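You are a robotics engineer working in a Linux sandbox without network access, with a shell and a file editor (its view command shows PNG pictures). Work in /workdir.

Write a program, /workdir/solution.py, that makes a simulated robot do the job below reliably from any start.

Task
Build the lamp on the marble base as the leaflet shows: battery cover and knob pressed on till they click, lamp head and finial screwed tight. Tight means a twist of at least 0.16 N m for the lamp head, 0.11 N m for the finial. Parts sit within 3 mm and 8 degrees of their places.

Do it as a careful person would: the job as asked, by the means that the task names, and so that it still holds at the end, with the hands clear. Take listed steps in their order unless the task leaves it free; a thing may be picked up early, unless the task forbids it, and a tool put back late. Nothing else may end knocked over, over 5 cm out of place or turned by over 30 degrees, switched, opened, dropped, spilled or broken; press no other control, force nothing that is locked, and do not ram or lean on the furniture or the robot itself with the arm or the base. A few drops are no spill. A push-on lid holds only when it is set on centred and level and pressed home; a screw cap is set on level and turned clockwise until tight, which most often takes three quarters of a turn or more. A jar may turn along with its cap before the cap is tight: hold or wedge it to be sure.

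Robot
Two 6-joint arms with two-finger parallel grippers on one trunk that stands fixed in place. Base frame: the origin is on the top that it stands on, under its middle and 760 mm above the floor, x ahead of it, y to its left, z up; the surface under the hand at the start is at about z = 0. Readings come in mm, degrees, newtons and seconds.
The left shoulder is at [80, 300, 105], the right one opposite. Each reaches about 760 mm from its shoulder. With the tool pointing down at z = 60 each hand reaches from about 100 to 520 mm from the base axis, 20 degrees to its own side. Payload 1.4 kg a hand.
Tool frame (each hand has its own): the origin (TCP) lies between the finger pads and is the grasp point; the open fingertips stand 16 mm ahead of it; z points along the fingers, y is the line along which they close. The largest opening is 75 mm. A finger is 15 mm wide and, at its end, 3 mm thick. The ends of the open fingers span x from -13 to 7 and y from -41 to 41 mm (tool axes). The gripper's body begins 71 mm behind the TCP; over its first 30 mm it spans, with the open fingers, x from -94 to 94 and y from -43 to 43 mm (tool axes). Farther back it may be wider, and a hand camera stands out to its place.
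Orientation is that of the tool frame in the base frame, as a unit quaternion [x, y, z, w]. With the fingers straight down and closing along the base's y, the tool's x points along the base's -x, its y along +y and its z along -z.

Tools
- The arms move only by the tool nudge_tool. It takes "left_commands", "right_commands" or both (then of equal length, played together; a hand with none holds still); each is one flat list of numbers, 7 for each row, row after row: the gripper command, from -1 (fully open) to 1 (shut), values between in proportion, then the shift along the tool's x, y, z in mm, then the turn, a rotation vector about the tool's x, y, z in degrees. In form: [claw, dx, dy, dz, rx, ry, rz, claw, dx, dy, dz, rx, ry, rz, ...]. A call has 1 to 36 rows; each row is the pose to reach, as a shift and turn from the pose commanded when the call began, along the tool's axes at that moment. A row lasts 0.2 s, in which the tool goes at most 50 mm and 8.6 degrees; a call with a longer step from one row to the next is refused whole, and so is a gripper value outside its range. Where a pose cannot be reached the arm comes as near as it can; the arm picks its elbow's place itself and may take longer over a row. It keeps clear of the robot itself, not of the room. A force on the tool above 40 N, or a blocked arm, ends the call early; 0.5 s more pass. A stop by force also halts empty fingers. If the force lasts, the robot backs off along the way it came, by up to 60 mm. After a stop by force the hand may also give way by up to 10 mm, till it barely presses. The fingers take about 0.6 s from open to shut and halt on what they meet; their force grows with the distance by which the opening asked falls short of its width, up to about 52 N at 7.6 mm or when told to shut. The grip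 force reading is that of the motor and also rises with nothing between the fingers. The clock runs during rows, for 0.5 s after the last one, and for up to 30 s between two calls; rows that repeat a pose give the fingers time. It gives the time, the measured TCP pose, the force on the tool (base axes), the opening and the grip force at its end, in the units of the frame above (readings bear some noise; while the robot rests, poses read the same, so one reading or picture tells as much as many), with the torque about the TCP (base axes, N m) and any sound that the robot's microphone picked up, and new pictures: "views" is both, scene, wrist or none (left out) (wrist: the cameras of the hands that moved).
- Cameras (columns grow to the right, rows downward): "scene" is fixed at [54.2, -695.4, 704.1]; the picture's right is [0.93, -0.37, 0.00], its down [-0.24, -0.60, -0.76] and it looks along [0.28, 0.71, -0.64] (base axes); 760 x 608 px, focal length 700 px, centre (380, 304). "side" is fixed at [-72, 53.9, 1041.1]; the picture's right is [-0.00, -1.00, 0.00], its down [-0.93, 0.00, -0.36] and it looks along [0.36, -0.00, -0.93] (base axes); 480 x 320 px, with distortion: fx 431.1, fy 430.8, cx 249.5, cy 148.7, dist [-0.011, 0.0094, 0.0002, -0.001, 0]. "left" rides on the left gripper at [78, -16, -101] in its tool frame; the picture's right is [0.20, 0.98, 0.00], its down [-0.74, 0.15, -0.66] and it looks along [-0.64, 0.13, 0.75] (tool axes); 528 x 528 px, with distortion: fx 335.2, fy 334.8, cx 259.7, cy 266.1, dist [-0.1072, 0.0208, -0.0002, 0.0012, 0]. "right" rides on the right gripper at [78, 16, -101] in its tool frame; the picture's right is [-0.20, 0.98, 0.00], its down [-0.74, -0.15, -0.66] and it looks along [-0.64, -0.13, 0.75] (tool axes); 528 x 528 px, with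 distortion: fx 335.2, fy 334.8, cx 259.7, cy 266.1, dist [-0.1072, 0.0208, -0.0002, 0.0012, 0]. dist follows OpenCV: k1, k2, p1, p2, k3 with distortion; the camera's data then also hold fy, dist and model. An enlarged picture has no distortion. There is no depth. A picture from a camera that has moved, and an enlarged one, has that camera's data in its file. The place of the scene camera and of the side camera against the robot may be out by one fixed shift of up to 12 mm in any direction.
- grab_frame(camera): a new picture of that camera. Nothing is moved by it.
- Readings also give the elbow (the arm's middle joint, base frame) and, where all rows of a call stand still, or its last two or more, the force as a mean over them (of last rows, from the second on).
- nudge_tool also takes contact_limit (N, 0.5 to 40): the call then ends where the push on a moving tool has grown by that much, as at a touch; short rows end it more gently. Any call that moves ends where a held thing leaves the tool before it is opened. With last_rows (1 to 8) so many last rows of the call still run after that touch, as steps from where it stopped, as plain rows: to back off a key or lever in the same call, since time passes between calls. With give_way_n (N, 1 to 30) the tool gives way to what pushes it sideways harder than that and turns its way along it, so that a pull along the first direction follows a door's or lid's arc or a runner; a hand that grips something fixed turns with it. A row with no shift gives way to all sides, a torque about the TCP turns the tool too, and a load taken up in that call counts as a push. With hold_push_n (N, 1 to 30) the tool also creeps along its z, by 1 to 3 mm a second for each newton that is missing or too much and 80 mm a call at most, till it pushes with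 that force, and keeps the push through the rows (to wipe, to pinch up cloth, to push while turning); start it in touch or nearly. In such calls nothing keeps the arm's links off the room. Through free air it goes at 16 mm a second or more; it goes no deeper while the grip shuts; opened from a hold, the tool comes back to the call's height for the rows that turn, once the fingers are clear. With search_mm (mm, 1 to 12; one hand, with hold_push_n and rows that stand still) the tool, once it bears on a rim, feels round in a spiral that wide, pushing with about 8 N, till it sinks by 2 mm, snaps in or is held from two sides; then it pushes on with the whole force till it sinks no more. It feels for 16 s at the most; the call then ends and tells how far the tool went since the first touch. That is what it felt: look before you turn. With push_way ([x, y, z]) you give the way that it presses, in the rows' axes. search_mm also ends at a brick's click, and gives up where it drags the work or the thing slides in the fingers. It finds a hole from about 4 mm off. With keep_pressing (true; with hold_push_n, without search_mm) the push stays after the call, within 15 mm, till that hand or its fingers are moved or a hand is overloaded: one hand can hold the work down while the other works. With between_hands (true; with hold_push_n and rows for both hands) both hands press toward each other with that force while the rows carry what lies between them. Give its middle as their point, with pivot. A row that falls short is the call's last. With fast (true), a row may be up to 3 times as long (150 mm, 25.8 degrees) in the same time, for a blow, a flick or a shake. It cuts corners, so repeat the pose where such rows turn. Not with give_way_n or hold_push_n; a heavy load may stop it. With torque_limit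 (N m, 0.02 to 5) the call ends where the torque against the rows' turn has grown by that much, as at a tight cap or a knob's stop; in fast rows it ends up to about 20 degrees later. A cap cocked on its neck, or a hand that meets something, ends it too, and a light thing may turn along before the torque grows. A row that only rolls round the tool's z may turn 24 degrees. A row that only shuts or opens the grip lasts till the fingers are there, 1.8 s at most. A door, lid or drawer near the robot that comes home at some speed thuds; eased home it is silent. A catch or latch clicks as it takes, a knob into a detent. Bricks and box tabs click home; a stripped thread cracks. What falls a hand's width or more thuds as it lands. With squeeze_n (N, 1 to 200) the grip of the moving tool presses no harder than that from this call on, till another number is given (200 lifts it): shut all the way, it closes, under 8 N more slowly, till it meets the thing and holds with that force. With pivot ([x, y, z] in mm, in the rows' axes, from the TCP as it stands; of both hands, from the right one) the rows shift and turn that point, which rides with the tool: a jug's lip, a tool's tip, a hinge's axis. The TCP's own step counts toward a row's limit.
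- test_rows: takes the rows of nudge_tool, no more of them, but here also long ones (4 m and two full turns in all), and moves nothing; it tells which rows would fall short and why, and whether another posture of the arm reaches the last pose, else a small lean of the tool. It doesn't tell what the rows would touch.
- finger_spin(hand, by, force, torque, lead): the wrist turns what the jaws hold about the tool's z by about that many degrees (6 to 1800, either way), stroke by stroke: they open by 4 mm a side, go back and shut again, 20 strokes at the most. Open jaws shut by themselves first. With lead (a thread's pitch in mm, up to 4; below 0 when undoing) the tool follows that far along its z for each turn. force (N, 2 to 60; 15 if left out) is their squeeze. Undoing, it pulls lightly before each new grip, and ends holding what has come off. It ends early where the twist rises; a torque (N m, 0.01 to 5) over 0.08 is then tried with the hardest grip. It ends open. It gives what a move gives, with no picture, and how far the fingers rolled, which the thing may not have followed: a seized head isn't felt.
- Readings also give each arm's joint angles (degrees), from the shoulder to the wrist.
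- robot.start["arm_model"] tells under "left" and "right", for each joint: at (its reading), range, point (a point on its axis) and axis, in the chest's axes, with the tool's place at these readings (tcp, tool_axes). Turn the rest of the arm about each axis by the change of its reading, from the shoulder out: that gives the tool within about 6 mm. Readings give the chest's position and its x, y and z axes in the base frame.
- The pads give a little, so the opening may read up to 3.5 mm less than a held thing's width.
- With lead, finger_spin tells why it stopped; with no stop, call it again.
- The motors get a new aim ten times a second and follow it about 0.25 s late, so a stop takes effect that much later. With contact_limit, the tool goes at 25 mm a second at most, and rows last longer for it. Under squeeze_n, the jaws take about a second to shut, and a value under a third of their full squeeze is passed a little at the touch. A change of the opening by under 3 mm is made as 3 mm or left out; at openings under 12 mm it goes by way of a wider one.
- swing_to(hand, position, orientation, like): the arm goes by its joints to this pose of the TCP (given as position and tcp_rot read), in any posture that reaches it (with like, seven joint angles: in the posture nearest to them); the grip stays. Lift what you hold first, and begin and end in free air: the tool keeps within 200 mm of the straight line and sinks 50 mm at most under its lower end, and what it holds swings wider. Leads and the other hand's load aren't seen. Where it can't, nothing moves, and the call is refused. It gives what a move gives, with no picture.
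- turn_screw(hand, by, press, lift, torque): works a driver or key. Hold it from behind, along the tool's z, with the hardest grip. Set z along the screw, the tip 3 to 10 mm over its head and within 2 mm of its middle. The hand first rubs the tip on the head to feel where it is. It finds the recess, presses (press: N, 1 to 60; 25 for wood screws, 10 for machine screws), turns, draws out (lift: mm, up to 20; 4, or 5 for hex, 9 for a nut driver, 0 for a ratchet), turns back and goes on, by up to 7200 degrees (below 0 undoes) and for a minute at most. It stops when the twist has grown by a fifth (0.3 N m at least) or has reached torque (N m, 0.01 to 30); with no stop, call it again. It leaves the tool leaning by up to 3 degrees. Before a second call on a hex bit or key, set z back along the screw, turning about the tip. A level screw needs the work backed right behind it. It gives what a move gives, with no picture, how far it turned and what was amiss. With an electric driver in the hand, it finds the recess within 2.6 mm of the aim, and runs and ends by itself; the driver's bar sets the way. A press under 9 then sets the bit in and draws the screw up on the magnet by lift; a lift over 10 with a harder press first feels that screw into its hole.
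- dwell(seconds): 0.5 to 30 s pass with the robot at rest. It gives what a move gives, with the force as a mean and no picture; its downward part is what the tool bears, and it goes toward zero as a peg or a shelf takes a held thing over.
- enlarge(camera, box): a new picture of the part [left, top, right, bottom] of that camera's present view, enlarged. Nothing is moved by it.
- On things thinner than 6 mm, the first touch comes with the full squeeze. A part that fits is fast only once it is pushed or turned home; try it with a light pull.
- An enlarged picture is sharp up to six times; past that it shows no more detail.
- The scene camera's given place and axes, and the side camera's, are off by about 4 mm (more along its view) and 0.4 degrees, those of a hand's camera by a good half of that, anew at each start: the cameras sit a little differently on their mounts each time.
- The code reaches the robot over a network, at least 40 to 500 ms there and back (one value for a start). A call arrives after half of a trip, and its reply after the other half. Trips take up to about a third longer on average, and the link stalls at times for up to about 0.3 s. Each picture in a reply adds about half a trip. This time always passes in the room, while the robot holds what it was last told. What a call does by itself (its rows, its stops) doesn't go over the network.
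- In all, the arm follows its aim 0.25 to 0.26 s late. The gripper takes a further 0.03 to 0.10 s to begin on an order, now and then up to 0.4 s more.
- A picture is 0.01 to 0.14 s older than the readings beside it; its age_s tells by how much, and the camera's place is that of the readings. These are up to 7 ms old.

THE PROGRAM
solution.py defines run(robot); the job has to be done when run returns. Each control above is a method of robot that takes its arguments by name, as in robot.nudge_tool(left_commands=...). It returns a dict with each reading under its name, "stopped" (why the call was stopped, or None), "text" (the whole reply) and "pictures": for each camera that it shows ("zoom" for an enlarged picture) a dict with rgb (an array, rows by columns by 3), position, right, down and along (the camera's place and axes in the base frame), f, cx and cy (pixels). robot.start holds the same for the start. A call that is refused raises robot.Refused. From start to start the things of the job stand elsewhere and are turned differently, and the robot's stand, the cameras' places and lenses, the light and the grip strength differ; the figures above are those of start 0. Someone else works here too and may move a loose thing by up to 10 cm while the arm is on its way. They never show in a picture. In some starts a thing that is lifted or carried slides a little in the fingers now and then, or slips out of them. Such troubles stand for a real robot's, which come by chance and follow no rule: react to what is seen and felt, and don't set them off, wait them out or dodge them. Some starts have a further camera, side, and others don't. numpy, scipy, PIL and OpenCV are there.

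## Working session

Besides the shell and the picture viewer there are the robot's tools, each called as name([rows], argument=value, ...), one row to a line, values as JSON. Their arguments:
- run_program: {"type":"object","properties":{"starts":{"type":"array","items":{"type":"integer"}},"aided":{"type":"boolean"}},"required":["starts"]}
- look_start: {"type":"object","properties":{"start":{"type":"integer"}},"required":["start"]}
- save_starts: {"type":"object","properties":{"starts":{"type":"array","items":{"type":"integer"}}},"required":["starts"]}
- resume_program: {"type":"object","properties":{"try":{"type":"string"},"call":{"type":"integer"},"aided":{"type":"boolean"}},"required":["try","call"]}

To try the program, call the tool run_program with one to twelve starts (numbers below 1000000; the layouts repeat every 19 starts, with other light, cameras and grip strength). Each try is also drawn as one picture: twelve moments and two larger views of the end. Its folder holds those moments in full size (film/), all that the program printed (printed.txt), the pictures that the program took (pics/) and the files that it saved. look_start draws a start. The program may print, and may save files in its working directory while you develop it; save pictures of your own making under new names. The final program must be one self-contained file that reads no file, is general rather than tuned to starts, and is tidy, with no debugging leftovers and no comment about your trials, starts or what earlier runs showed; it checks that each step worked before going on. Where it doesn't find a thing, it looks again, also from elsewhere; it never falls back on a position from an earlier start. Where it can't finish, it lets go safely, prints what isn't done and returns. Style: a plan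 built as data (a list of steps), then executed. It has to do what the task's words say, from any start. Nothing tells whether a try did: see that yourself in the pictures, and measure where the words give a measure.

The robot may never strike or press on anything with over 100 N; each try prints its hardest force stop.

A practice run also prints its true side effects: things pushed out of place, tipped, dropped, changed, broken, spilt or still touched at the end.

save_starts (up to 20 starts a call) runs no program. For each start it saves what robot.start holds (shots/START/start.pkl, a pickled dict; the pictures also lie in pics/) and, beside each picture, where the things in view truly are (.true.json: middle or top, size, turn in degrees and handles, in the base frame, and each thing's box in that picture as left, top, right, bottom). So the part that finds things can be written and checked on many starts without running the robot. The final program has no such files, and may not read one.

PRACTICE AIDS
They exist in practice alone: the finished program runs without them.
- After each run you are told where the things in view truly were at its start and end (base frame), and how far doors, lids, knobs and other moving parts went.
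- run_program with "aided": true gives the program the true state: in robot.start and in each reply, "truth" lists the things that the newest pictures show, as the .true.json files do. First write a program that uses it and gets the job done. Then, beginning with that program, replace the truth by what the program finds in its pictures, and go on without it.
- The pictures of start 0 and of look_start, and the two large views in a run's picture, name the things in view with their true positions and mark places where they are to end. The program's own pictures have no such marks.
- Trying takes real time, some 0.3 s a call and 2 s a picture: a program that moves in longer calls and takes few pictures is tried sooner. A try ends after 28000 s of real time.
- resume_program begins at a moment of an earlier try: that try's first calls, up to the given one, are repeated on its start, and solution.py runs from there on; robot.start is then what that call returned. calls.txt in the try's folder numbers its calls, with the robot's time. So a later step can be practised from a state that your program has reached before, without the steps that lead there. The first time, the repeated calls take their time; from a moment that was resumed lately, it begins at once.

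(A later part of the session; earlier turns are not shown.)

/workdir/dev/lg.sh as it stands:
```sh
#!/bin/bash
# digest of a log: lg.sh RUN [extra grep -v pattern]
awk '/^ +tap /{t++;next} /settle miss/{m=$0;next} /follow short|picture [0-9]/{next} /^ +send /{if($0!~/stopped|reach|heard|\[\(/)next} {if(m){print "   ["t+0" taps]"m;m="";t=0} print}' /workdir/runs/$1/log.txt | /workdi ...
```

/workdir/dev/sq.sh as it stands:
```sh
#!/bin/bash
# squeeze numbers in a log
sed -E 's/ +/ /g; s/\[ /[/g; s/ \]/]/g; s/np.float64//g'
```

```bash
cd /workdir/dev; W=230 ./lg.sh 015_start14 'fingers|cameras' | sed 's/(//g;s/)//g' | cut -c1-200 | head -100
```

```text
STEP lamp head
 way -inf 'right', 83, -4.2 relay -19.01524909653405
 locate lamp head [-0.2 0.36 1.4] [-0. -0. 0.25] support 0.5
 locate lamp head [0. 0.16 -0.18] [-0. -0. -0.15] support 0.52
 [3 taps] settle miss [0.81 -0.43 0.57 0.24 -0.11 -0.1]
 inspect lamp head [-0.08 0.8 0.6] [0.02 -1.42 -0.26] held y 0.63 support 0.47
 [1 taps] settle miss [2.14 -0.11 -0.72 0.08 -0.36 -0.04]
 way -13.883213302231407 'right', 97, -5.6 relay -inf
 locate lamp head [-5.56 -3.8 1.25] [0. 0. -2.17] support 0.51
 locate lamp head [-0.07 -0.18 0.14] [0. 0. -0.45] support 0.55
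 [1 taps] settle miss [-0.29 -0.11 -1.09 0.17 0.17 -0.15]
 inspect lamp head [-0.01 0.24 0.58] [-0.04 -0.78 -0.38] held y 0.68 support 0.56
 watch [11.23 0.82 93.42 40.75 32.02 -40.6] [-53.92 259.25 42.62] shows 129.29026323638698
 sight [0.72 -0.6 -0.67] [0. 0.11 0.02] support [0.4 0.54] off [-0.01 1.75 180.19] lean 1.4 [8, 9]
 [8 taps] settle miss [0.29 0.14 6.29 0.84 -0.99 0.07]
 sight [-0.03 -0.1 -0.47] [1.01 -0.87 -0.11] support [0.58 0.33] off [-0.35 -0.21 168.25] lean 0.2 [10, 11]
 [14 taps] settle miss [0.19 0.59 -2.56 -0.27 0.01 0.2]
 sight [0.14 0.49 0.33] [-0.1 0.02 -0.05] support [0.35 0.56] off [-0.06 -0.09 167.89] lean 0.2 [12, 13]
 screw 120 [np.int64170, np.int6470] [-1.89 -1.28 6.25]
 STROKE 0 turned [0.27 -0.05 -49.36] drift [-0.75 2.12 -0.68] centre [1.94 1.88] twist 2.561 T [0.03, 0.03, 0.05] F [-1.5, -1.7, 0.1] 10.1 39.2 
 sight [-0.33 -0.04 -0.11] [0.39 0.04 -0.] support [0.57 0.] off [-0.34 -0. 167.79] lean 0.4 [14, 15]
 [2 taps] settle miss [0.5 0.89 1.28 0.37 -0.51 -0.31]
 STROKE 1 turned [0.15 0.14 -98.91] drift [0.73 2.78 -0.98] centre [1.55 1.08] twist 3.261 T [-0.01, 0.08, 0.02] F [1.2, -2.2, 1.7] 9.7 39.2 
 sight [-0.43 -0.05 -0.09] [0.36 0.02 0.] support [0. 0.56] off [-0.43 -0. 167.69] lean 0.4 [16, 17]
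 [2 taps] settle miss [0.77 -0.03 0.41 0.16 -0.02 -0.43]
 STROKE 2 turned [0.32 0.17 -98.66] drift [1.58 2.58 -0.86] centre [1.9 0.61] twist 3.413 T [0.06, 0.04, 0.05] F [0.2, -0.4, 0.2] 10.1 39.0 
 sight [-0.37 -0.03 -0.78] [0.26 0.1 0.] support [0.55 0.] off [-0.37 0.01 166.91] lean 0.3 [18, 19]
 [2 taps] settle miss [-0.06 0.12 -0.89 -0.27 0.32 0.18]
 STROKE 3 turned [0.1 0.68 -99.94] drift [-0.25 0.6 -1.27] centre [0.13 0.41] twist 3.43 T [0.03, 0.01, 0.01] F [-1.9, -2.4, 1.4] 11.0 39.2 
 sight [-0.42 -0.05 -0.08] [0.36 0.05 -0.] support [0. 0.56] off [-0.42 -0. 166.83] lean 0.4 [20, 21]
 [1 taps] settle miss [0.8 0.08 -0.57 0.11 -0.22 -0.89]
 STROKE 4 turned [0.03 0.09 -100.99] drift [-0.7 0.02 -0.9] centre [-0.34 0.3] twist 2.379 T [0.0, -0.01, 0.06] F [-1.3, -2.0, 1.4] 9.9 39.2 
 sight [-0.38 -0.06 -0.34] [0.27 0.08 -0.] support [0.56 0.] off [-0.38 -0.02 166.49] lean 0.3 [22, 23]
 [3 taps] settle miss [-0.11 0.65 -0.09 -0.01 -0.38 0.8]
 STROKE 5 turned [-0.31 0.13 -99.15] drift [0.59 -0.17 -1.41] centre [0.22 -0.34] twist 3.509 T [0.1, 0.02, 0.06] F [0.1, -2.4, 0.2] 9.6 39.2 
 sight [-0.39 -0.03 -0.32] [0.41 0.04 -0.] support [0. 0.57] off [-0.39 0.01 166.17] lean 0.4 [24, 25]
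 [1 taps] settle miss [-1.09 -0.24 -0.76 0.19 -0.19 0.12]
 STROKE 6 turned [-0.09 0.33 -100.48] drift [0.25 0.19 -1.11] centre [0.2 -0.01] twist 2.45 T [0.05, 0.0, 0.05] F [-0.4, -3.2, 0.5] 9.4 39.2 
 sight [1.18 -0.85 -4.76] [0.63 0.66 -0.] support [0.17 0.] off [1.07 -0.98 161.41] lean 0.9 [26, 27]
 [2 taps] settle miss [0.8 -0.17 -0.88 -0.19 0.57 0.38]
 STROKE 7 turned [0.25 0.56 -99.54] drift [0.01 -0.14 -1.44] centre [-0.06 -0.07] twist 3.546 T [0.05, 0.03, 0.09] F [-0.2, -2.8, 0.3] 9.9 39.2 
 sight [-0.48 -0.01 2.6] [0.39 0.08 -0.] support [0. 0.56] off [-0.48 0.04 164.01] lean 0.4 [28, 29]
 [1 taps] settle miss [0.55 -0.49 0.82 0.34 -0.22 -0.49]
 STROKE 8 turned [-0.11 0.56 -100.89] drift [-1.38 -0.9 -1.57] centre [-1.06 0.12] twist 3.486 T [0.03, 0.04, 0.05] F [-2.6, -3.0, 1.5] 10.3 39.2 
 sight [-0.2 -0.12 0.79] [0.34 0.05 -0.] support [0.56 0.] off [-0.21 -0.09 164.8] lean 0.3 [30, 31]
 [2 taps] settle miss [-0.05 -0.29 -0.47 -0.29 0.98 0.3]
 STROKE 9 turned [0.26 0.56 -100.18] drift [-0.61 0.26 -1.5] centre [-0.2 0.39] twist 2.435 T [0.13, 0.0, 0.08] F [-1.5, -2.6, 1.5] 10.4 39.2 
 sight [1.33 -0.34 -4.36] [0.35 0.62 0.] support [0. 0.17] off [1.29 -0.49 160.44] lean 0.7 [32, 33]
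 [2 taps] settle miss [0.27 -0.33 0.62 0.24 -0.51 -0.59]
 STROKE 10 turned [-0.21 0.32 -100.28] drift [0.51 0.26 -1.06] centre [0.36 -0.09] twist 3.467 T [0.01, -0.02, 0.08] F [-0.3, -1.4, 0.3] 10.5 39.2 
 sight [-0.47 0.03 2.75] [0.41 0.04 -0.] support [0.56 0.] off [-0.47 0.08 163.19] lean 0.4 [34, 35]
 [2 taps] settle miss [0.47 -0.51 0.51 0.36 -0.15 -0.26]
 STROKE 11 turned [-0.08 0.25 -99.49] drift [0.68 0.96 -0.94] centre [0.75 0.19] twist 3.204 T [0.03, 0.02, 0.04] F [-1.2, -2.5, 0.4] 9.8 39.2 
 sight [-0.41 -0.01 0.74] [0.4 0.02 -0.] support [0. 0.56] off [-0.4 0.03 163.94] lean 0.4 [36, 37]
 [1 taps] settle miss [-0.4 -0.28 -0.53 0.12 -0.11 -0.07]
 STROKE 12 turned [-0.16 0.24 -100.8] drift [-0.53 -0.37 -1.34] centre [-0.41 0.03] twist 2.408 T [0.03, 0.02, 0.06] F [-2.2, -3.5, 1.5] 10.4 39.2 
 sight [-0.47 -0. 0.05] [0.37 0.06 -0.] support [0.57 0.] off [-0.47 0.05 163.99] lean 0.4 [38, 39]
 [1 taps] settle miss [0.13 -0.21 0.63 0.28 -0.61 -0.16]
 STROKE 13 turned [-0.63 0. -100.32] drift [0.98 -0.57 -1.3] centre [0.25 -0.69] twist 3.1 T [0.0, 0.02, 0.01] F [0.1, -3.1, 1.5] 10.1 39.2 
 sight [1.08 -0.94 -4.57] [0.5 0.4 -0.] support [0. 0.19] off [0.97 -1.06 159.42] lean 0.6 [40, 41]
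 [1 taps] settle miss [0.66 -0.76 -1.52 0.09 0.37 -0.69]
 STROKE 14 turned [-0.39 -0.04 -100.72] drift [0.37 -0.1 -1.6] centre [0.14 -0.2] twist 2.586 T [-0.04, -0.01, 0.01] F [-1.4, -2.0, 0.9] 5.9 39.4 
 sight [0.54 -0.71 -3.83] [0.7 0.35 0.] support [0.2 0.] off [0.46 -0.77 155.59] lean 0.8 [42, 43]
 [3 taps] settle miss [0.39 0.86 -0.92 0.15 0.03 -0.63]
 STROKE 15 turned [-0.14 0.37 -100.67] drift [-0.26 1.24 -1.62] centre [0.38 0.72] twist 2.395 T [0.04, -0.02, 0.04] F [-0.9, -3.0, 1.2] 10.0 39.2 
 sight [0.44 -0.3 -2.32] [0.76 0.81 -0.] support [0. 0.2] off [0.41 -0.34 153.27] lean 1.1 [44, 45]
Traceback most recent call last:
 File "solution.py", line 1812, in run
 log'STEP', PLAN[k].name; b.doPLAN[k]; snapshotb, k + 1
 ~~~~^^^^^^^^^
 File "solution.py", line 1741, in do
 self.screwhold, step, yaw
 ~~~~~~~~~~^^^^^^^^^^^^^^^^^
 File "solution.py", line 1725, in screw
 arm.followarctool_atends[1], ends[0] - ends[1], 50
 ~~~~~~~~~~^^^^^^^^^^^^^^^^^^^^^^^^^^^^^^^^^^^^^^^^^^^^^^
 File "solution.py", line 770, in follow
 course, before = self.coursepostures, pace, self.q
 ~~~~~~~~~~~^^^^^^^^^^^^^^^^
 File "solution.py", line 747, in course
 postures = np.array[self.q, *postures]
ValueError: setting an array element with a sequence. The requested array has an inhomogeneous shape after 1 dimensions. The detected shape was 22, + inhomogeneous part.
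```

```bash
cd /workdir/dev && awk '/inspect/{n++} n==2' ../runs/015_start14/log.txt | grep -v picture | head -48 | ./sq.sh | cut -c1-150; W=200 ./lg.sh 015_start15 'fingers|cameras' | tail -32 | head -18 | sed 's/(//g;s/)//g'
```

```text
 inspect lamp head [-0.01 0.24 0.58] [-0.04 -0.78 -0.38] held y 0.68 support 0.56
 send right 30 73.0 [411.32 -19.93 400.95] lag [-3.35 7.56 27.75 -17.56 -1.41 11.47] F [1.4, 2.1, 0.8] 39.2 
 send right 14 76.4 [409.69 -38.78 188.2] lag [-0.55 0.13 0.74 -2.02 -0.61 0.67] F [0.0, 1.0, 2.2] 39.2 
 follow short [0.12 -0.62 0.07 0.78 -0.13 0.08] ways [-1. 1. 1. -1. -1. 1.]
 watch [11.23 0.82 93.42 40.75 32.02 -40.6] [-53.92 259.25 42.62] shows 129.29026323638698
 send left 17 81.8 [413.1 107.42 246.76] lag [0.49 0.92 -1.37 -0.84 -1.23 -0.91] F [-2.5, 0.5, -2.0] 75.0 
 follow short [-0.02 -0.05 0.2 -0.22 0.36 0.11] ways [1. 1. -1. -1. -1. -1.]
 cameras [0.13 -0.61 0.59] [0.56 -0.28 -0.21] [(0.51), (0.37)]
 sight [0.72 -0.6 -0.67] [0. 0.11 0.02] support [0.4 0.54] off [-0.01 1.75 180.19] lean 1.4 [8, 9]
 send right 6 84.5 [409.42 -40.72 176.4] lag [-0.06 0.35 0.63 -2.24 0.45 0.09] F [0.5, 1.0, 2.8] 39.0 
 follow short [-0. -0.26 -0.08 1. -0.21 0.] ways [0. 1. 1. -1. 1. 0.]
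 settle miss [0.43 0.25 6.59 0.84 -0.99 0.07]
 send right 4 85.9 [409.45 -40.69 176.5] lag [0.1 -0.26 0.05 -2.52 0.1 -0.] F [-0.8, -0.4, -0.1] 39.0 
 tap [0. -0.26 0. -1.12 0. 0.] gone [-0.1 -0.01 -0.05 0.01 -0.1 0.]
 settle miss [0.4 0.22 6.5 0.83 -0.98 0.07]
 send right 4 87.3 [409.64 -40.55 176.75] lag [-0.16 -0.3 0.06 -2.6 -0.08 -0.01] F [0.4, -0.3, -1.6] 39.0 
 tap [0. -0.27 0. -1.09 0. 0.] gone [0.16 0.04 -0.06 -0. 0.08 0.01]
 settle miss [0.21 0.08 6.24 0.81 -0.95 0.07]
 send right 4 88.6 [409.61 -40.58 176.34] lag [-0.01 -0.27 0. -2.65 0.07 0.01] F [2.7, 2.3, -2.1] 39.0 
 tap [0. -0.35 0. -0.91 0. 0.] gone [0.01 -0.08 -0. 0.11 -0.07 -0.01]
 settle miss [0.25 0.12 6.67 0.87 -1.03 0.07]
 send right 4 90.0 [409.49 -40.66 176.39] lag [0.06 -0.19 -0.01 -2.85 0.01 -0.] F [3.3, 1.8, -1.8] 39.0 
 tap [0. -0.28 0. -0.99 0. 0.] gone [-0.06 -0.09 0.01 0.11 -0.01 0.]
 settle miss [0.36 0.2 6.63 0.89 -1.06 0.07]
 send right 4 91.3 [409.49 -40.66 176.4] lag [0.11 -0.21 -0. -2.95 -0. 0.] F [2.0, 0.6, -1.6] 39.0 
 tap [0. -0.21 0. -1.08 0. 0.] gone [-0.11 -0. 0. -0. 0. -0.]
 settle miss [0.36 0.2 6.62 0.89 -1.06 0.07]
 send right 4 92.7 [409.61 -40.56 176.9] lag [0.08 -0.35 -0.02 -2.86 0.01 -0.] F [-3.0, -3.4, 0.9] 39.0 
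 tap [0. -0.21 0. -1.08 0. 0.] gone [-0.08 0.14 0.02 -0.21 -0.01 0.]
 settle miss [0.23 0.09 6.09 0.8 -0.94 0.07]
 send right 4 94.1 [409.58 -40.59 176.56] lag [0. -0.23 0. -3.11 -0. 0.] F [-0.5, 0.1, -1.4] 39.0 
 tap [0. -0.33 0. -0.9 0. 0.] gone [-0. -0.1 -0. 0.1 0. -0.]
 settle miss [0.27 0.13 6.45 0.85 -1. 0.07]
 send right 4 95.5 [409.56 -40.61 176.71] lag [0.01 -0.22 0. -3.18 -0. 0.] F [2.4, 1.3, -1.4] 39.0 
 tap [0. -0.24 0. -0.99 0. 0.] gone [-0.01 -0.02 -0. -0.01 0. -0.]
 settle miss [0.29 0.14 6.29 0.84 -0.99 0.07]
 cameras [0.39 -0.92 -0.37] [-0.04 0.79 0.63] [(0.41), (0.53)]
 sight [-0.03 -0.1 -0.47] [1.01 -0.87 -0.11] support [0.58 0.33] off [-0.35 -0.21 168.25] lean 0.2 [10, 11]
 settle miss [0.32 0.24 6.75 -0.18 -0.11 0.18]
 send right 4 97.3 [409.56 -40.61 176.69] lag [-0.1 -0.25 -0. -3.22 0. -0.] F [2.4, 0.9, -1.7] 39.0 
 tap [0. -0.22 0. -1.01 0. 0.] gone [0.1 0.03 0. 0.01 -0. 0.]
 settle miss [0.32 0.24 6.77 -0.17 -0.12 0.18]
 send right 4 98.6 [409.51 -40.63 177.06] lag [-0.07 -0.38 -0.11 -2.83 -0.01 0.] F [1.1, -0.2, 0.6] 39.0 
 tap [0. -0.25 0. -1.02 0. 0.] gone [0.07 0.13 0.11 -0.39 0.01 -0.]
 settle miss [0.34 0.25 6.37 -0.3 0.05 0.18]
 send right 4 100.0 [409.47 -40.67 176.94] lag [-0.14 -0.26 -0.02 -3.17 -0.09 -0.] F [-0.2, -1.0, 1.0] 39.0 
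 tap [0. -0.27 0. -0.97 0. 0.] gone [0.14 -0.02 0.02 -0. 0.09 0.]
 settle miss [0.38 0.29 6.49 -0.29 0.04 0.18]
 [14 taps] settle miss [-0.2 -0.23 -2.99 0.07 -0.02 -0.11]
 sight [0.24 -0. 0.4] [0.02 0.24 -0.02] support [0.45 0.53] off [0.46 0.2 168.39] lean 0.3 [13, 14]
 screw 135 [np.int64180, np.int6470] [-0.54 -0.93 6.87]
 STROKE 0 turned [0.02 -0.09 -64.46] drift [-2.8 2.24 0.31] centre [0.38 3.34] twist 2.972 T [-0.07, -0.01, 0.04] F [-3.1, -2.3, 2.1] 10.9 39.7 
 sight [-0.5 0.17 0.44] [0.16 -0.28 -0.] support [0.58 0.] off [-0.49 0.21 168.83] lean 0.3 [15, 16]
 [1 taps] settle miss [1.12 -0.75 1.51 0.53 -0.89 -0.08]
 STROKE 1 turned [-1.18 -0.5 -110.32] drift [-2.23 -0.28 0.14] centre [-1.21 0.64] twist 3.734 T [-0.11, 0.01, 0.05] F [-2.1, -4.7, 5.0] 7.9 39.4 
 sight [0.38 -1.26 -3.24] [0.53 -0.17 0.] support [0. 0.15] off [0.28 -1.29 165.59] lean 0.6 [17, 18]
 [1 taps] settle miss [0.42 0.38 -0.55 -0.12 0.1 -0.05]
 STROKE 2 turned [-3.9 -1.32 -111.19] drift [-3. -1.39 -0.23] centre [-1.98 0.33] twist 5.683 T [-0.25, 0.06, 0.01] F [-0.2, -6.0, 6.7] 12.2 40.2 
 sight [0.27 -0.89 -2.25] [0.34 0.25 -0.] support [0.18 0.] off [0.2 -0.91 163.34] lean 0.4 [19, 20]
 [3 taps] settle miss [-1.14 1.39 10.18 7.72 -2.92 -0.28]
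 STROKE 3 turned [-3.2 -1.21 -110.12] drift [0.96 0.22 -2.35] centre [0.56 -0.23] twist -1.872 T [0.0, 0.04, 0.04] F [-1.9, -1.6, 2.1] 5.5 39.4 
 sight [0.84 -0.57 -4.47] [0.21 1. -0.] support [0. 0.22] off [0.79 -0.64 158.87] lean 1.0 [21, 22]
 [3 taps] settle miss [-0.33 0.87 14.82 8.76 -1.64 -0.58]
 send right 27 191.4 [395.82 -7.35 153.] lag [42.08 9.12 -11.29 12.32 142.4 28.91] F [-1.7, -1.3, -0.1] 36.5 stopped in row 4 right hand: the held thing left the tool; the commanded pose is now the 
Traceback most recent call last:
 File "solution.py", line 1812, in run
```

```bash
cd /workdir/dev && for r in 14 15; do awk -v N=$((r==14?2:1)) '/fingers.* 1[5-9]\.[0-9] \[/{n++} n==N' ../runs/015_start$r/log.txt | grep -v 'picture\|settle\|cameras\|sight\|left\|watch' | ./sq.sh | sed 's/send right//; s/F \[.*//' | awk '/tap|follow/{printf "%s\n",$0;next}{printf "%s",$0}' | cut -c1-190 | head -27 | sed -n $([ $r = 14 ] && echo '1p;18,26p' || echo '1,7p'); done
```

```text
 fingers right 25.5 39.7 15.8 [428.12 -229.71 37.16]   7 27.5 [429.99 -229.21 75.22] lag [-0.1 -2.17 -0.88 0.93 -0.04 -0.08]  follow short [-0. 0.49 -0.44 0.09 -0. -0.] ways [0. -1. -1. 1. 0
 inspect lamp head [-0.18 0.8 0.35] [-0.04 0.61 -0.06] held y 0.63 support 0.59  30 35.0 [462.19 -29.86 221.72] lag [7.36 -0.02 27.26 -44.21 -3.11 -4.7]   16 38.8 [392.74 -2.46 182.81] lag [
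 follow short [-0.04 0.13 0.07 -0.04 -0.11 0.04] ways [1. 1. 1. -1. -1. -1.]
  6 44.6 [392.88 -2.05 176.7] lag [0.14 0.64 0.75 -2.42 0.25 0.78]  follow short [0. -0.21 -0.09 0.77 0. 0.02] ways [0. 1. 1. -1. 0. 1.]
  4 46.1 [392.79 -2.02 177.02] lag [-0.11 0.02 -0.02 -2.92 -0.09 1.35]  tap [0. 0. 0. -1.22 0. 0.69] gone [0.11 -0.02 0.02 -0.1 0.09 0.1]
  4 47.5 [392.79 -2.01 176.99] lag [0.03 -0.01 0.01 -3.09 0.03 0.53]  tap [0. 0. 0. -1.18 0. 0.54] gone [-0.03 0.01 -0.01 0. -0.03 0.01]
  4 48.9 [392.78 -2.01 177.] lag [0.05 0. -0. -3.22 -0.02 0.54]  tap [0. 0. 0. -1.18 0. 0.53] gone [-0.05 -0. 0. -0. 0.02 -0.]
```

```bash
cd /workdir/dev && wc src/* && ls
```

```text
Calibration priors fixed (stand pitch -1 etc.): dev/cal/K.pkl = (errors, things) for layout K; good to 0.5mm, scale +0.4%.
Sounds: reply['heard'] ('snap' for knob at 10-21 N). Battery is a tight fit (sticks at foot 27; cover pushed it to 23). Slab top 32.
  108   456  3830 src/00_head.py
   99   581  5174 src/10_solids.py
   98   567  4648 src/20_chain.py
   37   210  1555 src/25_hand.py
   80   423  3905 src/30_view.py
  163  1217  9584 src/35_fit.py
   69   407  3543 src/40_calib.py
  204  1301 11231 src/45_arm.py
   24   202  1473 src/50_models.py
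   91   668  4759 src/52_parts.py
  131   888  6975 src/55_rig.py
  103   714  5901 src/58_finder.py
  170  1041  9526 src/60_survey.py
  113   692  5555 src/70_hands.py
  280  1740 15005 src/80_lamp.py
 1770 11107 92664 total
006_start0.npy
006_start0_x.npy
006_start0_x2.npy
006_start5.npy
006_start5_x.npy
006_start5_x2.npy
009_start0.new
009_start0.npy
009_start0.pkl
009_start13.new
009_start13.npy
009_start13.pkl
009_start2.new
009_start2.npy
009_start2.pkl
a.txt
all.py
b.txt
build.py
c1.py
c2.py
cal
cal_old
ck
d1.py
d2.py
d3.py
d4.py
d5.py
data.py
e1.py
e2.py
e3.py
ed.py
f1.py
g1.txt
g2.txt
gold
gold1.py
gold2.py
gold3.py
gold4.py
gold5.py
gold6.py
gold7.py
harness.py
ident.py
kin.py
lg.sh
lib0.py
load.py
m.jpg
m.png
m1.png
m2.png
m3.png
mont.py
pfit.py
pfit2.py
prior.py
rv.py
sfm.py
sq.sh
src
start.pkl
t1.py
t10.py
t11.py
t12.py
t13.py
t14.py
t15.py
t16.py
t17.py
t2.py
t20.py
t21.py
t22.py
t23.py
t24.py
t3.py
t4.py
t5.py
t6.py
t7.py
t8.py
t9.py
```

```bash
cd /workdir/dev && cat src/00_head.py src/10_solids.py src/20_chain.py src/25_hand.py src/30_view.py
```

```text
"""Builds the column lamp of the leaflet on its marble base.

Lengths are in mm and angles in degrees. A pose is a 4 x 4 matrix in the base frame.
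"""
import copy
import functools
import itertools
from dataclasses import dataclass

import cv2
import numpy as np
from scipy.spatial import ConvexHull
from scipy.spatial.transform import Rotation

import pickle, time  # DEV
np.set_printoptions(precision=2, suppress=True, linewidth=220)  # DEV
LOG, KEPT = [], []  # DEV
def log(*a): LOG or LOG.append(open('log.txt', 'w')); print(*a, file=LOG[0], flush=True)  # DEV
def keep(arm, picture, rig): KEPT.append(1); open('views.pkl', 'ab').write(pickle.dumps(dict(side=arm.side, picture={**picture, 'rgb': cv2.imencode('.png', picture['rgb'])[1]}, states={s: (a.q, a.slack, a.opening) for s, a in rig.arms.items()}, truth=arm.reply.get('truth'), errors=getattr(rig, 'errors', None), things={n: f for n, (_, f) in getattr(rig, 'things', {}).items()}, held={s: a.load and a.load[1] for s, a in rig.arms.items()}))); log('  picture', len(KEPT) - 1, arm.side)  # DEV
UP = np.array([0.0, 0.0, 1.0])


class Trouble(Exception):
    """Something did not work; the step that it belongs to may be tried again."""


class Lost(Trouble):
    """A part is no longer at the place where it was."""

    def __init__(self, name, place):
        super().__init__(f"the {name} is not where it was")
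        self.name, self.place = name, place


# ---------------------------------------------------------------- geometry

def turn(vector):
    """The rotation matrix of a rotation vector."""
    return cv2.Rodrigues(np.radians(np.asarray(vector, float)))[0]


def turn_of(matrix):
    """The rotation vector of a rotation matrix or a pose."""
    return Rotation.from_matrix(matrix[:3, :3]).as_rotvec(degrees=True)


def pose(place=(0, 0, 0), axes=np.eye(3)):
    result = np.eye(4)
    result[:3, :3], result[:3, 3] = axes, place
    return result


def standing(place, yaw=0.0):
    return pose(place, turn([0, 0, yaw]))


def inverse(frame):
    return pose(-frame[:3, :3].T @ frame[:3, 3], frame[:3, :3].T)


def apply(frame, points):
    return np.asarray(points, float) @ frame[:3, :3].T + frame[:3, 3]


def shifted(frame, shift):
    return pose(frame[:3, 3] + shift, frame[:3, :3])


def turned(frame, vector, pivot):
    rotation = turn(vector)
    return pose(pivot + rotation @ (frame[:3, 3] - pivot), rotation @ frame[:3, :3])


def between(first, second, share):
    rotation = turn(share * turn_of(second @ inverse(first)))
    return pose(first[:3, 3] + share * (second - first)[:3, 3], rotation @ first[:3, :3])


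def hand_axes(heading, tilt):
    """Tool axes with a level closing line and the fingers tilted from straight down toward the heading."""
    return turn([0, 0, heading]) @ turn([0, -tilt, 0]) @ np.diag([-1.0, 1.0, -1.0])


def way(heading):
    return np.array([np.cos(np.radians(heading)), np.sin(np.radians(heading)), 0.0])


def heading_of(vector):
    return float(np.degrees(np.arctan2(vector[1], vector[0])))


def lean_of(frame):
    """How far the frame's z leans from the vertical."""
    return float(np.degrees(np.arccos(np.clip(frame[2, 2], -1, 1))))


def wrap(angle, period=360.0):
    return (angle + period / 2) % period - period / 2


def unit(vectors):
    return vectors / np.maximum(np.linalg.norm(vectors, axis=-1, keepdims=True), 1e-9)
def show(view, items):  # DEV
    im = view.rgb[..., ::-1].copy()  # DEV
    for (solid, frame), colour in zip(items, [(0, 255, 0)] + [(0, 0, 255)] * 20):  # DEV
        points = apply(frame, solid.outline(apply(inverse(frame), view.eye))[0])  # DEV
        for u in view.project(points[view.sees(points, items, own=solid)]): cv2.circle(im, tuple((u * 16).astype(int)), 12, colour, -1, cv2.LINE_AA, 4)  # DEV
    cv2.imwrite(f'v{view.number:03d}.jpg', im)  # DEV


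# ---------------------------------------------------------------- solid models

def circle(radius, z, sides=48, centre=(0, 0)):
    angles = 2 * np.pi * np.arange(sides) / sides
    return np.c_[centre[0] + radius * np.cos(angles), centre[1] + radius * np.sin(angles), np.full(sides, z)]


def lathe(profile, sides=48, centre=(0, 0)):
    """The corners of a body turned from (radius, z) pairs."""
    return np.vstack([circle(radius, z, sides, centre) for radius, z in profile])


def oblong(length, width, z, centre=(0, 0)):
    corners = [(1, 1), (-1, 1), (-1, -1), (1, -1)]
    return np.array([[centre[0] + a * length / 2, centre[1] + b * width / 2, z] for a, b in corners])


def box(length, width, bottom, top, centre=(0, 0)):
    return np.vstack([oblong(length, width, bottom, centre), oblong(length, width, top, centre)])


class Solid:
    """Convex pieces, with sample points on their edges and on the rims of their holes."""

    def __init__(self, pieces, rims=(), spacing=1.5, faint_above=np.inf):
        self.corners = np.vstack(pieces)
        self.radius = np.linalg.norm(self.corners[:, :2], axis=1).max()
        self.height = self.corners[:, 2].max()
        self.size = np.linalg.norm(self.corners, axis=1).mean()
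        self.faces, edges = [], []
        for corners in pieces:
            hull = ConvexHull(corners)
            self.faces.append(np.unique(hull.equations.round(5), axis=0))
            for face, neighbours in enumerate(hull.neighbors):
                for opposite, other in enumerate(neighbours):
                    normals = hull.equations[[face, other], :3]
                    if other > face and normals[0] @ normals[1] < 0.9999:
                        start, end = corners[np.delete(hull.simplices[face], opposite)]
                        forward = np.cross(*normals) @ (end - start) > 0
                        edges.append((start, end, *(normals if forward else normals[::-1])))
        for rim, normal in rims:
            for start, end, facing in zip(rim, np.roll(rim, 1, axis=0), np.broadcast_to(normal, rim.shape)):
                edges.append((start, end, facing, np.zeros(3)))
        samples = []
        for start, end, left, right in edges:
            count = max(1, round(np.linalg.norm(end - start) / spacing))
            samples += [(start + (end - start) * (k + 0.5) / count, (end - start) / count, left, right)
                        for k in range(count)]
        self.points, self.runs, self.left, self.right = np.array(samples).transpose(1, 0, 2)
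        self.sharp, self.plain = (self.left * self.right).sum(1) < 0.93, self.points[:, 2] < faint_above
        probes = np.vstack([self.corners, self.points])
        self.probes = probes[np.unique(np.rint(probes / 4), axis=0, return_index=True)[1]]
        self.middle = (self.corners.min(0) + self.corners.max(0)) / 2
        self.bound = np.linalg.norm(self.corners - self.middle, axis=1).max()

    def outline(self, eye):
        """The samples that an eye in the solid's own frame sees as edges, and the way that they run."""
        rays = eye - self.points
        left, right = (rays * self.left).sum(1) > 0, (rays * self.right).sum(1) > 0
        shown = np.flatnonzero(((left != right) | (left & self.sharp)) & self.plain)
        shown = shown[~self.hides(self.points[shown], eye, -0.2)]
        upper = np.where(left & right, self.left[:, 2] >= self.right[:, 2], left)[shown]
        return self.points[shown], self.runs[shown] * np.where(upper, 1, -1)[:, None]

    def hides(self, points, eye, margin):
        """Whether the solid, grown by the margin, lies between each point and the eye."""
        hidden = np.zeros(len(points), bool)
        for faces in self.faces:
            start = points @ faces[:, :3].T + faces[:, 3] - margin
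            rate = (eye - points) @ faces[:, :3].T + 1e-9
            crossing = -start / rate
            enters = np.where(rate < 0, crossing, 0).max(1)
            leaves = np.where(rate > 0, crossing, 1).min(1)
            hidden |= np.maximum(enters, 0) < np.minimum(leaves, 1)
        return hidden

    def distance(self, points):
        """A lower bound of each point's distance from the solid."""
        return np.min([(points @ faces[:, :3].T + faces[:, 3]).max(1) for faces in self.faces], axis=0)


def lowest(bodies):
    return min(apply(frame, solid.corners)[:, 2].min() for solid, frame in bodies)


def clearance(bodies, obstacles, enough=30.0):
    """The least gap, up to enough, between two lists of placed solids."""
    least = enough
    for (solid, frame), (other, place) in itertools.product(bodies, obstacles):
        if np.linalg.norm(apply(frame, solid.middle) - apply(place, other.middle)) < solid.bound + other.bound + least:
            relative = inverse(place) @ frame
            for first, second, change in ((solid, other, relative), (other, solid, inverse(relative))):
                probes = apply(change, first.probes)
                probes = probes[np.linalg.norm(probes - second.middle, axis=1) < second.bound + max(least, 0)]
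                if len(probes):
                    least = min(least, second.distance(probes).min())
    return least


# ---------------------------------------------------------------- kinematics

JOINTS = [0, 1, 3, 4, 5, 6]
USUAL_BACKLASH = np.array([0.16, 0.05, 0.04, 0.05, 0.11, 0.07])
USUAL_SAG = np.array([0.0, 0.0, 0.6, 0.0, 0.7, 0.0])
HAND_MASS_CENTRE = np.array([-50.0, 0.0, -115.0])
LEVER = 150.0


class Chain:
    """An arm's kinematics, with the errors between its readings and its true pose."""

    def __init__(self, model, chest):
        self.at = np.array(model["at"], float)[JOINTS]
        self.limits = np.array(model["range"], float)[JOINTS]
        self.points = apply(chest, np.array(model["point"])[JOINTS])
        self.axes = unit(np.array(model["axis"], float)[JOINTS]) @ chest[:3, :3].T
        self.tool = chest @ pose(model["tcp"], Rotation.from_matrix(np.array(model["tool_axes"]).T).as_matrix())
        self.offsets = np.zeros(6)
        self.sag, self.backlash = USUAL_SAG, USUAL_BACKLASH
        self.stand = self.mount = np.eye(4)

    def frames(self, q):
        """The tool's pose, and a point and the axis of every joint."""
        rotation, shift, points, axes = np.eye(3), np.zeros(3), [], []
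        for point, axis, angle in zip(self.points, self.axes, q - self.at):
            points.append(rotation @ point + shift)
            axes.append(rotation @ axis)
            rotation = rotation @ turn(axis * angle)
            shift = points[-1] - rotation @ point
        return pose(shift, rotation) @ self.tool, np.array(points), np.array(axes)

    def read_pose(self, q):
        return self.frames(q)[0]

    def jacobian(self, q, point=None):
        """The shift of a point on the tool and the tool's turn for one degree of each joint."""
        tool, points, axes = self.frames(q)
        point = tool[:3, 3] if point is None else point
        return np.vstack([np.radians(np.cross(axes, point - points)).T, axes.T])

    def loads(self, q):
        """The lever, in units of 100 mm, of the weight that each joint bears."""
        tool, points, axes = self.frames(q)
        reaches = apply(tool, HAND_MASS_CENTRE) - points
        reaches[1] += (points[2] - points[1]) / 2
        return (reaches[:, 0] * axes[:, 1] - reaches[:, 1] * axes[:, 0]) / 100

    def wrist(self, q):
        """The pose of the wrist, which is the one that the tool would have with the last two joints straight."""
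        return self.stand @ self.read_pose(np.r_[(q + self.offsets)[:4], 90, 0])

    def forearm(self, q):
        """The pose of the forearm, with its x from the elbow to the wrist."""
        _, points, axes = self.frames(q + self.offsets)
        along = unit(points[3] - points[2])
        return self.stand @ pose(points[2], np.c_[along, axes[2], np.cross(along, axes[2])])

    def error(self, q):
        """The true joint angles less the read ones: fixed offsets, and the sag under the hand's weight."""
        return self.offsets + self.sag * self.loads(q)

    def true_pose(self, q, slack=0.0):
        """The tool's true pose; the slack, from -1 to 1, is where each joint stands in its backlash."""
        return self.stand @ self.read_pose(q + self.error(q) - slack * self.backlash)

    def solve(self, target, guess=None):
        """The readings at which the tool truly has the target pose, or None."""
        q = self.match(inverse(self.stand) @ target, self.guess(target) if guess is None else guess + self.offsets)
        if q is None:
            return None
        q = q - self.error(q - self.offsets)
        return q if self.room(q) > 0 else None

    def match(self, target, guess):
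        q = np.array(guess, float)
        weights = np.r_[1, 1, 1, np.full(3, np.radians(LEVER))]
        for _ in range(25):
            tool = self.read_pose(q)
            miss = weights * np.r_[(target - tool)[:3, 3], turn_of(target @ inverse(tool))]
            if np.linalg.norm(miss) < 0.02:
                return q
            slope = weights[:, None] * self.jacobian(q)
            step = np.linalg.solve(slope.T @ slope + 1e-3 * np.eye(6), slope.T @ miss)
            q += step * min(1, 35 / np.abs(step).max())
        return None

    def room(self, q):
        """How far the joints are from their ends, less what leading them against friction takes."""
        return np.minimum(q - self.limits[:, 0], self.limits[:, 1] - q).min() - 2.5

    def guess(self, target):
        """A plain posture that faces the target."""
        bearing = heading_of(apply(target, [-45, 0, -165]) - self.points[0])
        roll = wrap(heading_of(target[:3, 1]) - 90 - bearing)
        return np.array([bearing * np.sign(self.axes[0, 2]), 20, 90, 45, 90, roll * np.sign(self.axes[5] @ -self.tool[:3, 2])])


# ---------------------------------------------------------------- the hand's shape

PAD = np.array([0.0, 0.0, 9.0])
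TIP_CORNERS = np.array([[6.5, 0, 16], [-5, 0, 16]])
FINGER_OUTLINE = [(6.5, 16, 3), (-5, 16, 3), (-52, -32, 19), (-60, -58, 27), (6.5, -58, 27)]
FINGER_HEEL = [(-50, -32, 19), (-94, -46, 24), (-94, -71, 27), (6.5, -71, 27), (6.5, -50, 25)]
FINGERS = {
    sign: Solid([np.array([[x, sign * y, z] for x, z, thick in outline for y in (0, thick)])
                 for outline in (FINGER_OUTLINE, FINGER_HEEL)], spacing=5)
    for sign in (1, -1)}
PALM = Solid([box(101, 82, -88, -64, (-43.5, 0)), lathe([(29, -195), (29, -88)], 12, (-45, 0))], spacing=10)
CAMERA = Solid([apply(pose([78, 0, -101], turn([0, -40, 0])), box(34, 70, -30, 0)), box(90, 40, -135, -105, (28, 0))],
               spacing=10)
WRIST = Solid([box(60, 62, -205, -133, (-113, 0)), box(85, 90, -272, -195, (-55, 0))], spacing=15)
FOREARM = Solid([np.array([[x, y, z] for x, z in ((-40, -40), (-40, 40), (50, 95), (290, 40), (290, -40)) for y in (-45, 45)])],
                spacing=20)


@dataclass
class ArmState:
    """What an arm read at one moment."""
    chain: Chain
    q: np.ndarray
    slack: np.ndarray
    opening: float

    def tool(self):
        return self.chain.true_pose(self.q, self.slack)

    def bodies(self):
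        return hand_bodies(self.tool(), self.opening) + [(WRIST, self.chain.wrist(self.q))]


def hand_bodies(tool, opening):
    return [(PALM, tool)] + [(FINGERS[sign], tool @ pose([0, sign * opening / 2, 0])) for sign in FINGERS]


# ---------------------------------------------------------------- pictures

TONES = np.array([[0.2, 0.7, 0.4], [0.2, 0.0, -0.8], [0.2, -0.7, 0.4]], np.float32)


class View:
    """A hand camera's picture without distortion, with the state of the arms when it was taken."""

    def __init__(self, picture, state, states):
        self.state, self.states = state, states
        self.focal = np.array([picture["f"], picture.get("fy", picture["f"])], float)
        self.centre = np.array([picture["cx"], picture["cy"]]) - 0.5
        self.rgb = np.ascontiguousarray(picture["rgb"])
        if picture.get("dist") is not None:
            lens = np.array([[self.focal[0], 0, self.centre[0]], [0, self.focal[1], self.centre[1]], [0, 0, 1]])
            maps = cv2.initUndistortRectifyMap(lens, np.array(picture["dist"]), None, lens,
                                               self.rgb.shape[1::-1], cv2.CV_32FC1)
            self.rgb = cv2.remap(self.rgb, *maps, cv2.INTER_CUBIC, borderMode=cv2.BORDER_REPLICATE)
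        axes = Rotation.from_matrix(np.c_[picture["right"], picture["down"], picture["along"]]).as_matrix()
        self.on_tool = inverse(state.chain.read_pose(state.q)) @ pose(picture["position"], axes)
        self.blur = self.gradients = None
        self.number = len(KEPT) - 1  # DEV
        self.place()

    def place(self):
        """Sets the camera's pose from the arm's present calibration."""
        self.pose = self.state.tool() @ self.state.chain.mount @ self.on_tool

    @property
    def eye(self):
        return self.pose[:3, 3]

    def project(self, points):
        local = (points - self.eye) @ self.pose[:3, :3]
        return self.centre + self.focal * local[..., :2] / np.maximum(local[..., 2:], 1.0)

    def rays(self, pixels):
        plane = (pixels - self.centre) / self.focal
        return unit(np.concatenate([plane, np.ones_like(plane[..., :1])], axis=-1)) @ self.pose[:3, :3].T

    def inside(self, pixels, border=3):
        return ((pixels > border) & (pixels < np.array(self.rgb.shape[1::-1]) - 1 - border)).all(-1)

    def sees(self, points, others=(), margin=1.0, own=None):
        """Whether each point is in the picture and not behind a hand or one of the placed solids."""
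        seen = self.inside(self.project(points)) & ((points - self.eye) @ self.pose[:3, 2] > 20)
        for solid, frame in [body for state in self.states for body in state.bodies()] + list(others):
            if solid is not own:
                back = inverse(frame)
                seen[seen] = ~solid.hides(apply(back, points[seen]), apply(back, self.eye), margin)
        return seen

    def merits(self, points, others=()):
        """From 0 to 1, how well the view shows each of these points on the table: near, from above and not hidden."""
        rays = self.eye - points
        distance = np.linalg.norm(rays, axis=1)
        steep = np.clip(rays[:, 2] / distance / 0.85, 0, 1) ** 3
        return self.sees(points, others, 6) * steep * np.minimum(280 / distance, 1) ** 2

    def slopes(self, blur):
        """The gradients of the three tones at that blur, scaled so that a step reads its height."""
        blur = 0.8 * 1.4 ** max(0, round(np.log(blur / 0.8) / np.log(1.4)))
        if blur != self.blur:
            smooth = cv2.GaussianBlur(tones(self.rgb), (0, 0), blur)
            scale = 1.25 * np.hypot(blur, 0.8)
            self.gradients = [cv2.Sobel(smooth, -1, *order, ksize=1, scale=scale) for order in ((1, 0), (0, 1))]
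            self.blur = blur
        return self.gradients


def tones(rgb):
    """Brightness, red against blue and purple against green, as logarithms."""
    return np.log(rgb.astype(np.float32) + 25) @ TONES


def sample(image, pixels):
    """The image's values at a table of pixel positions."""
    return cv2.remap(image, pixels.astype(np.float32), None, cv2.INTER_LINEAR, borderMode=cv2.BORDER_REPLICATE)
```

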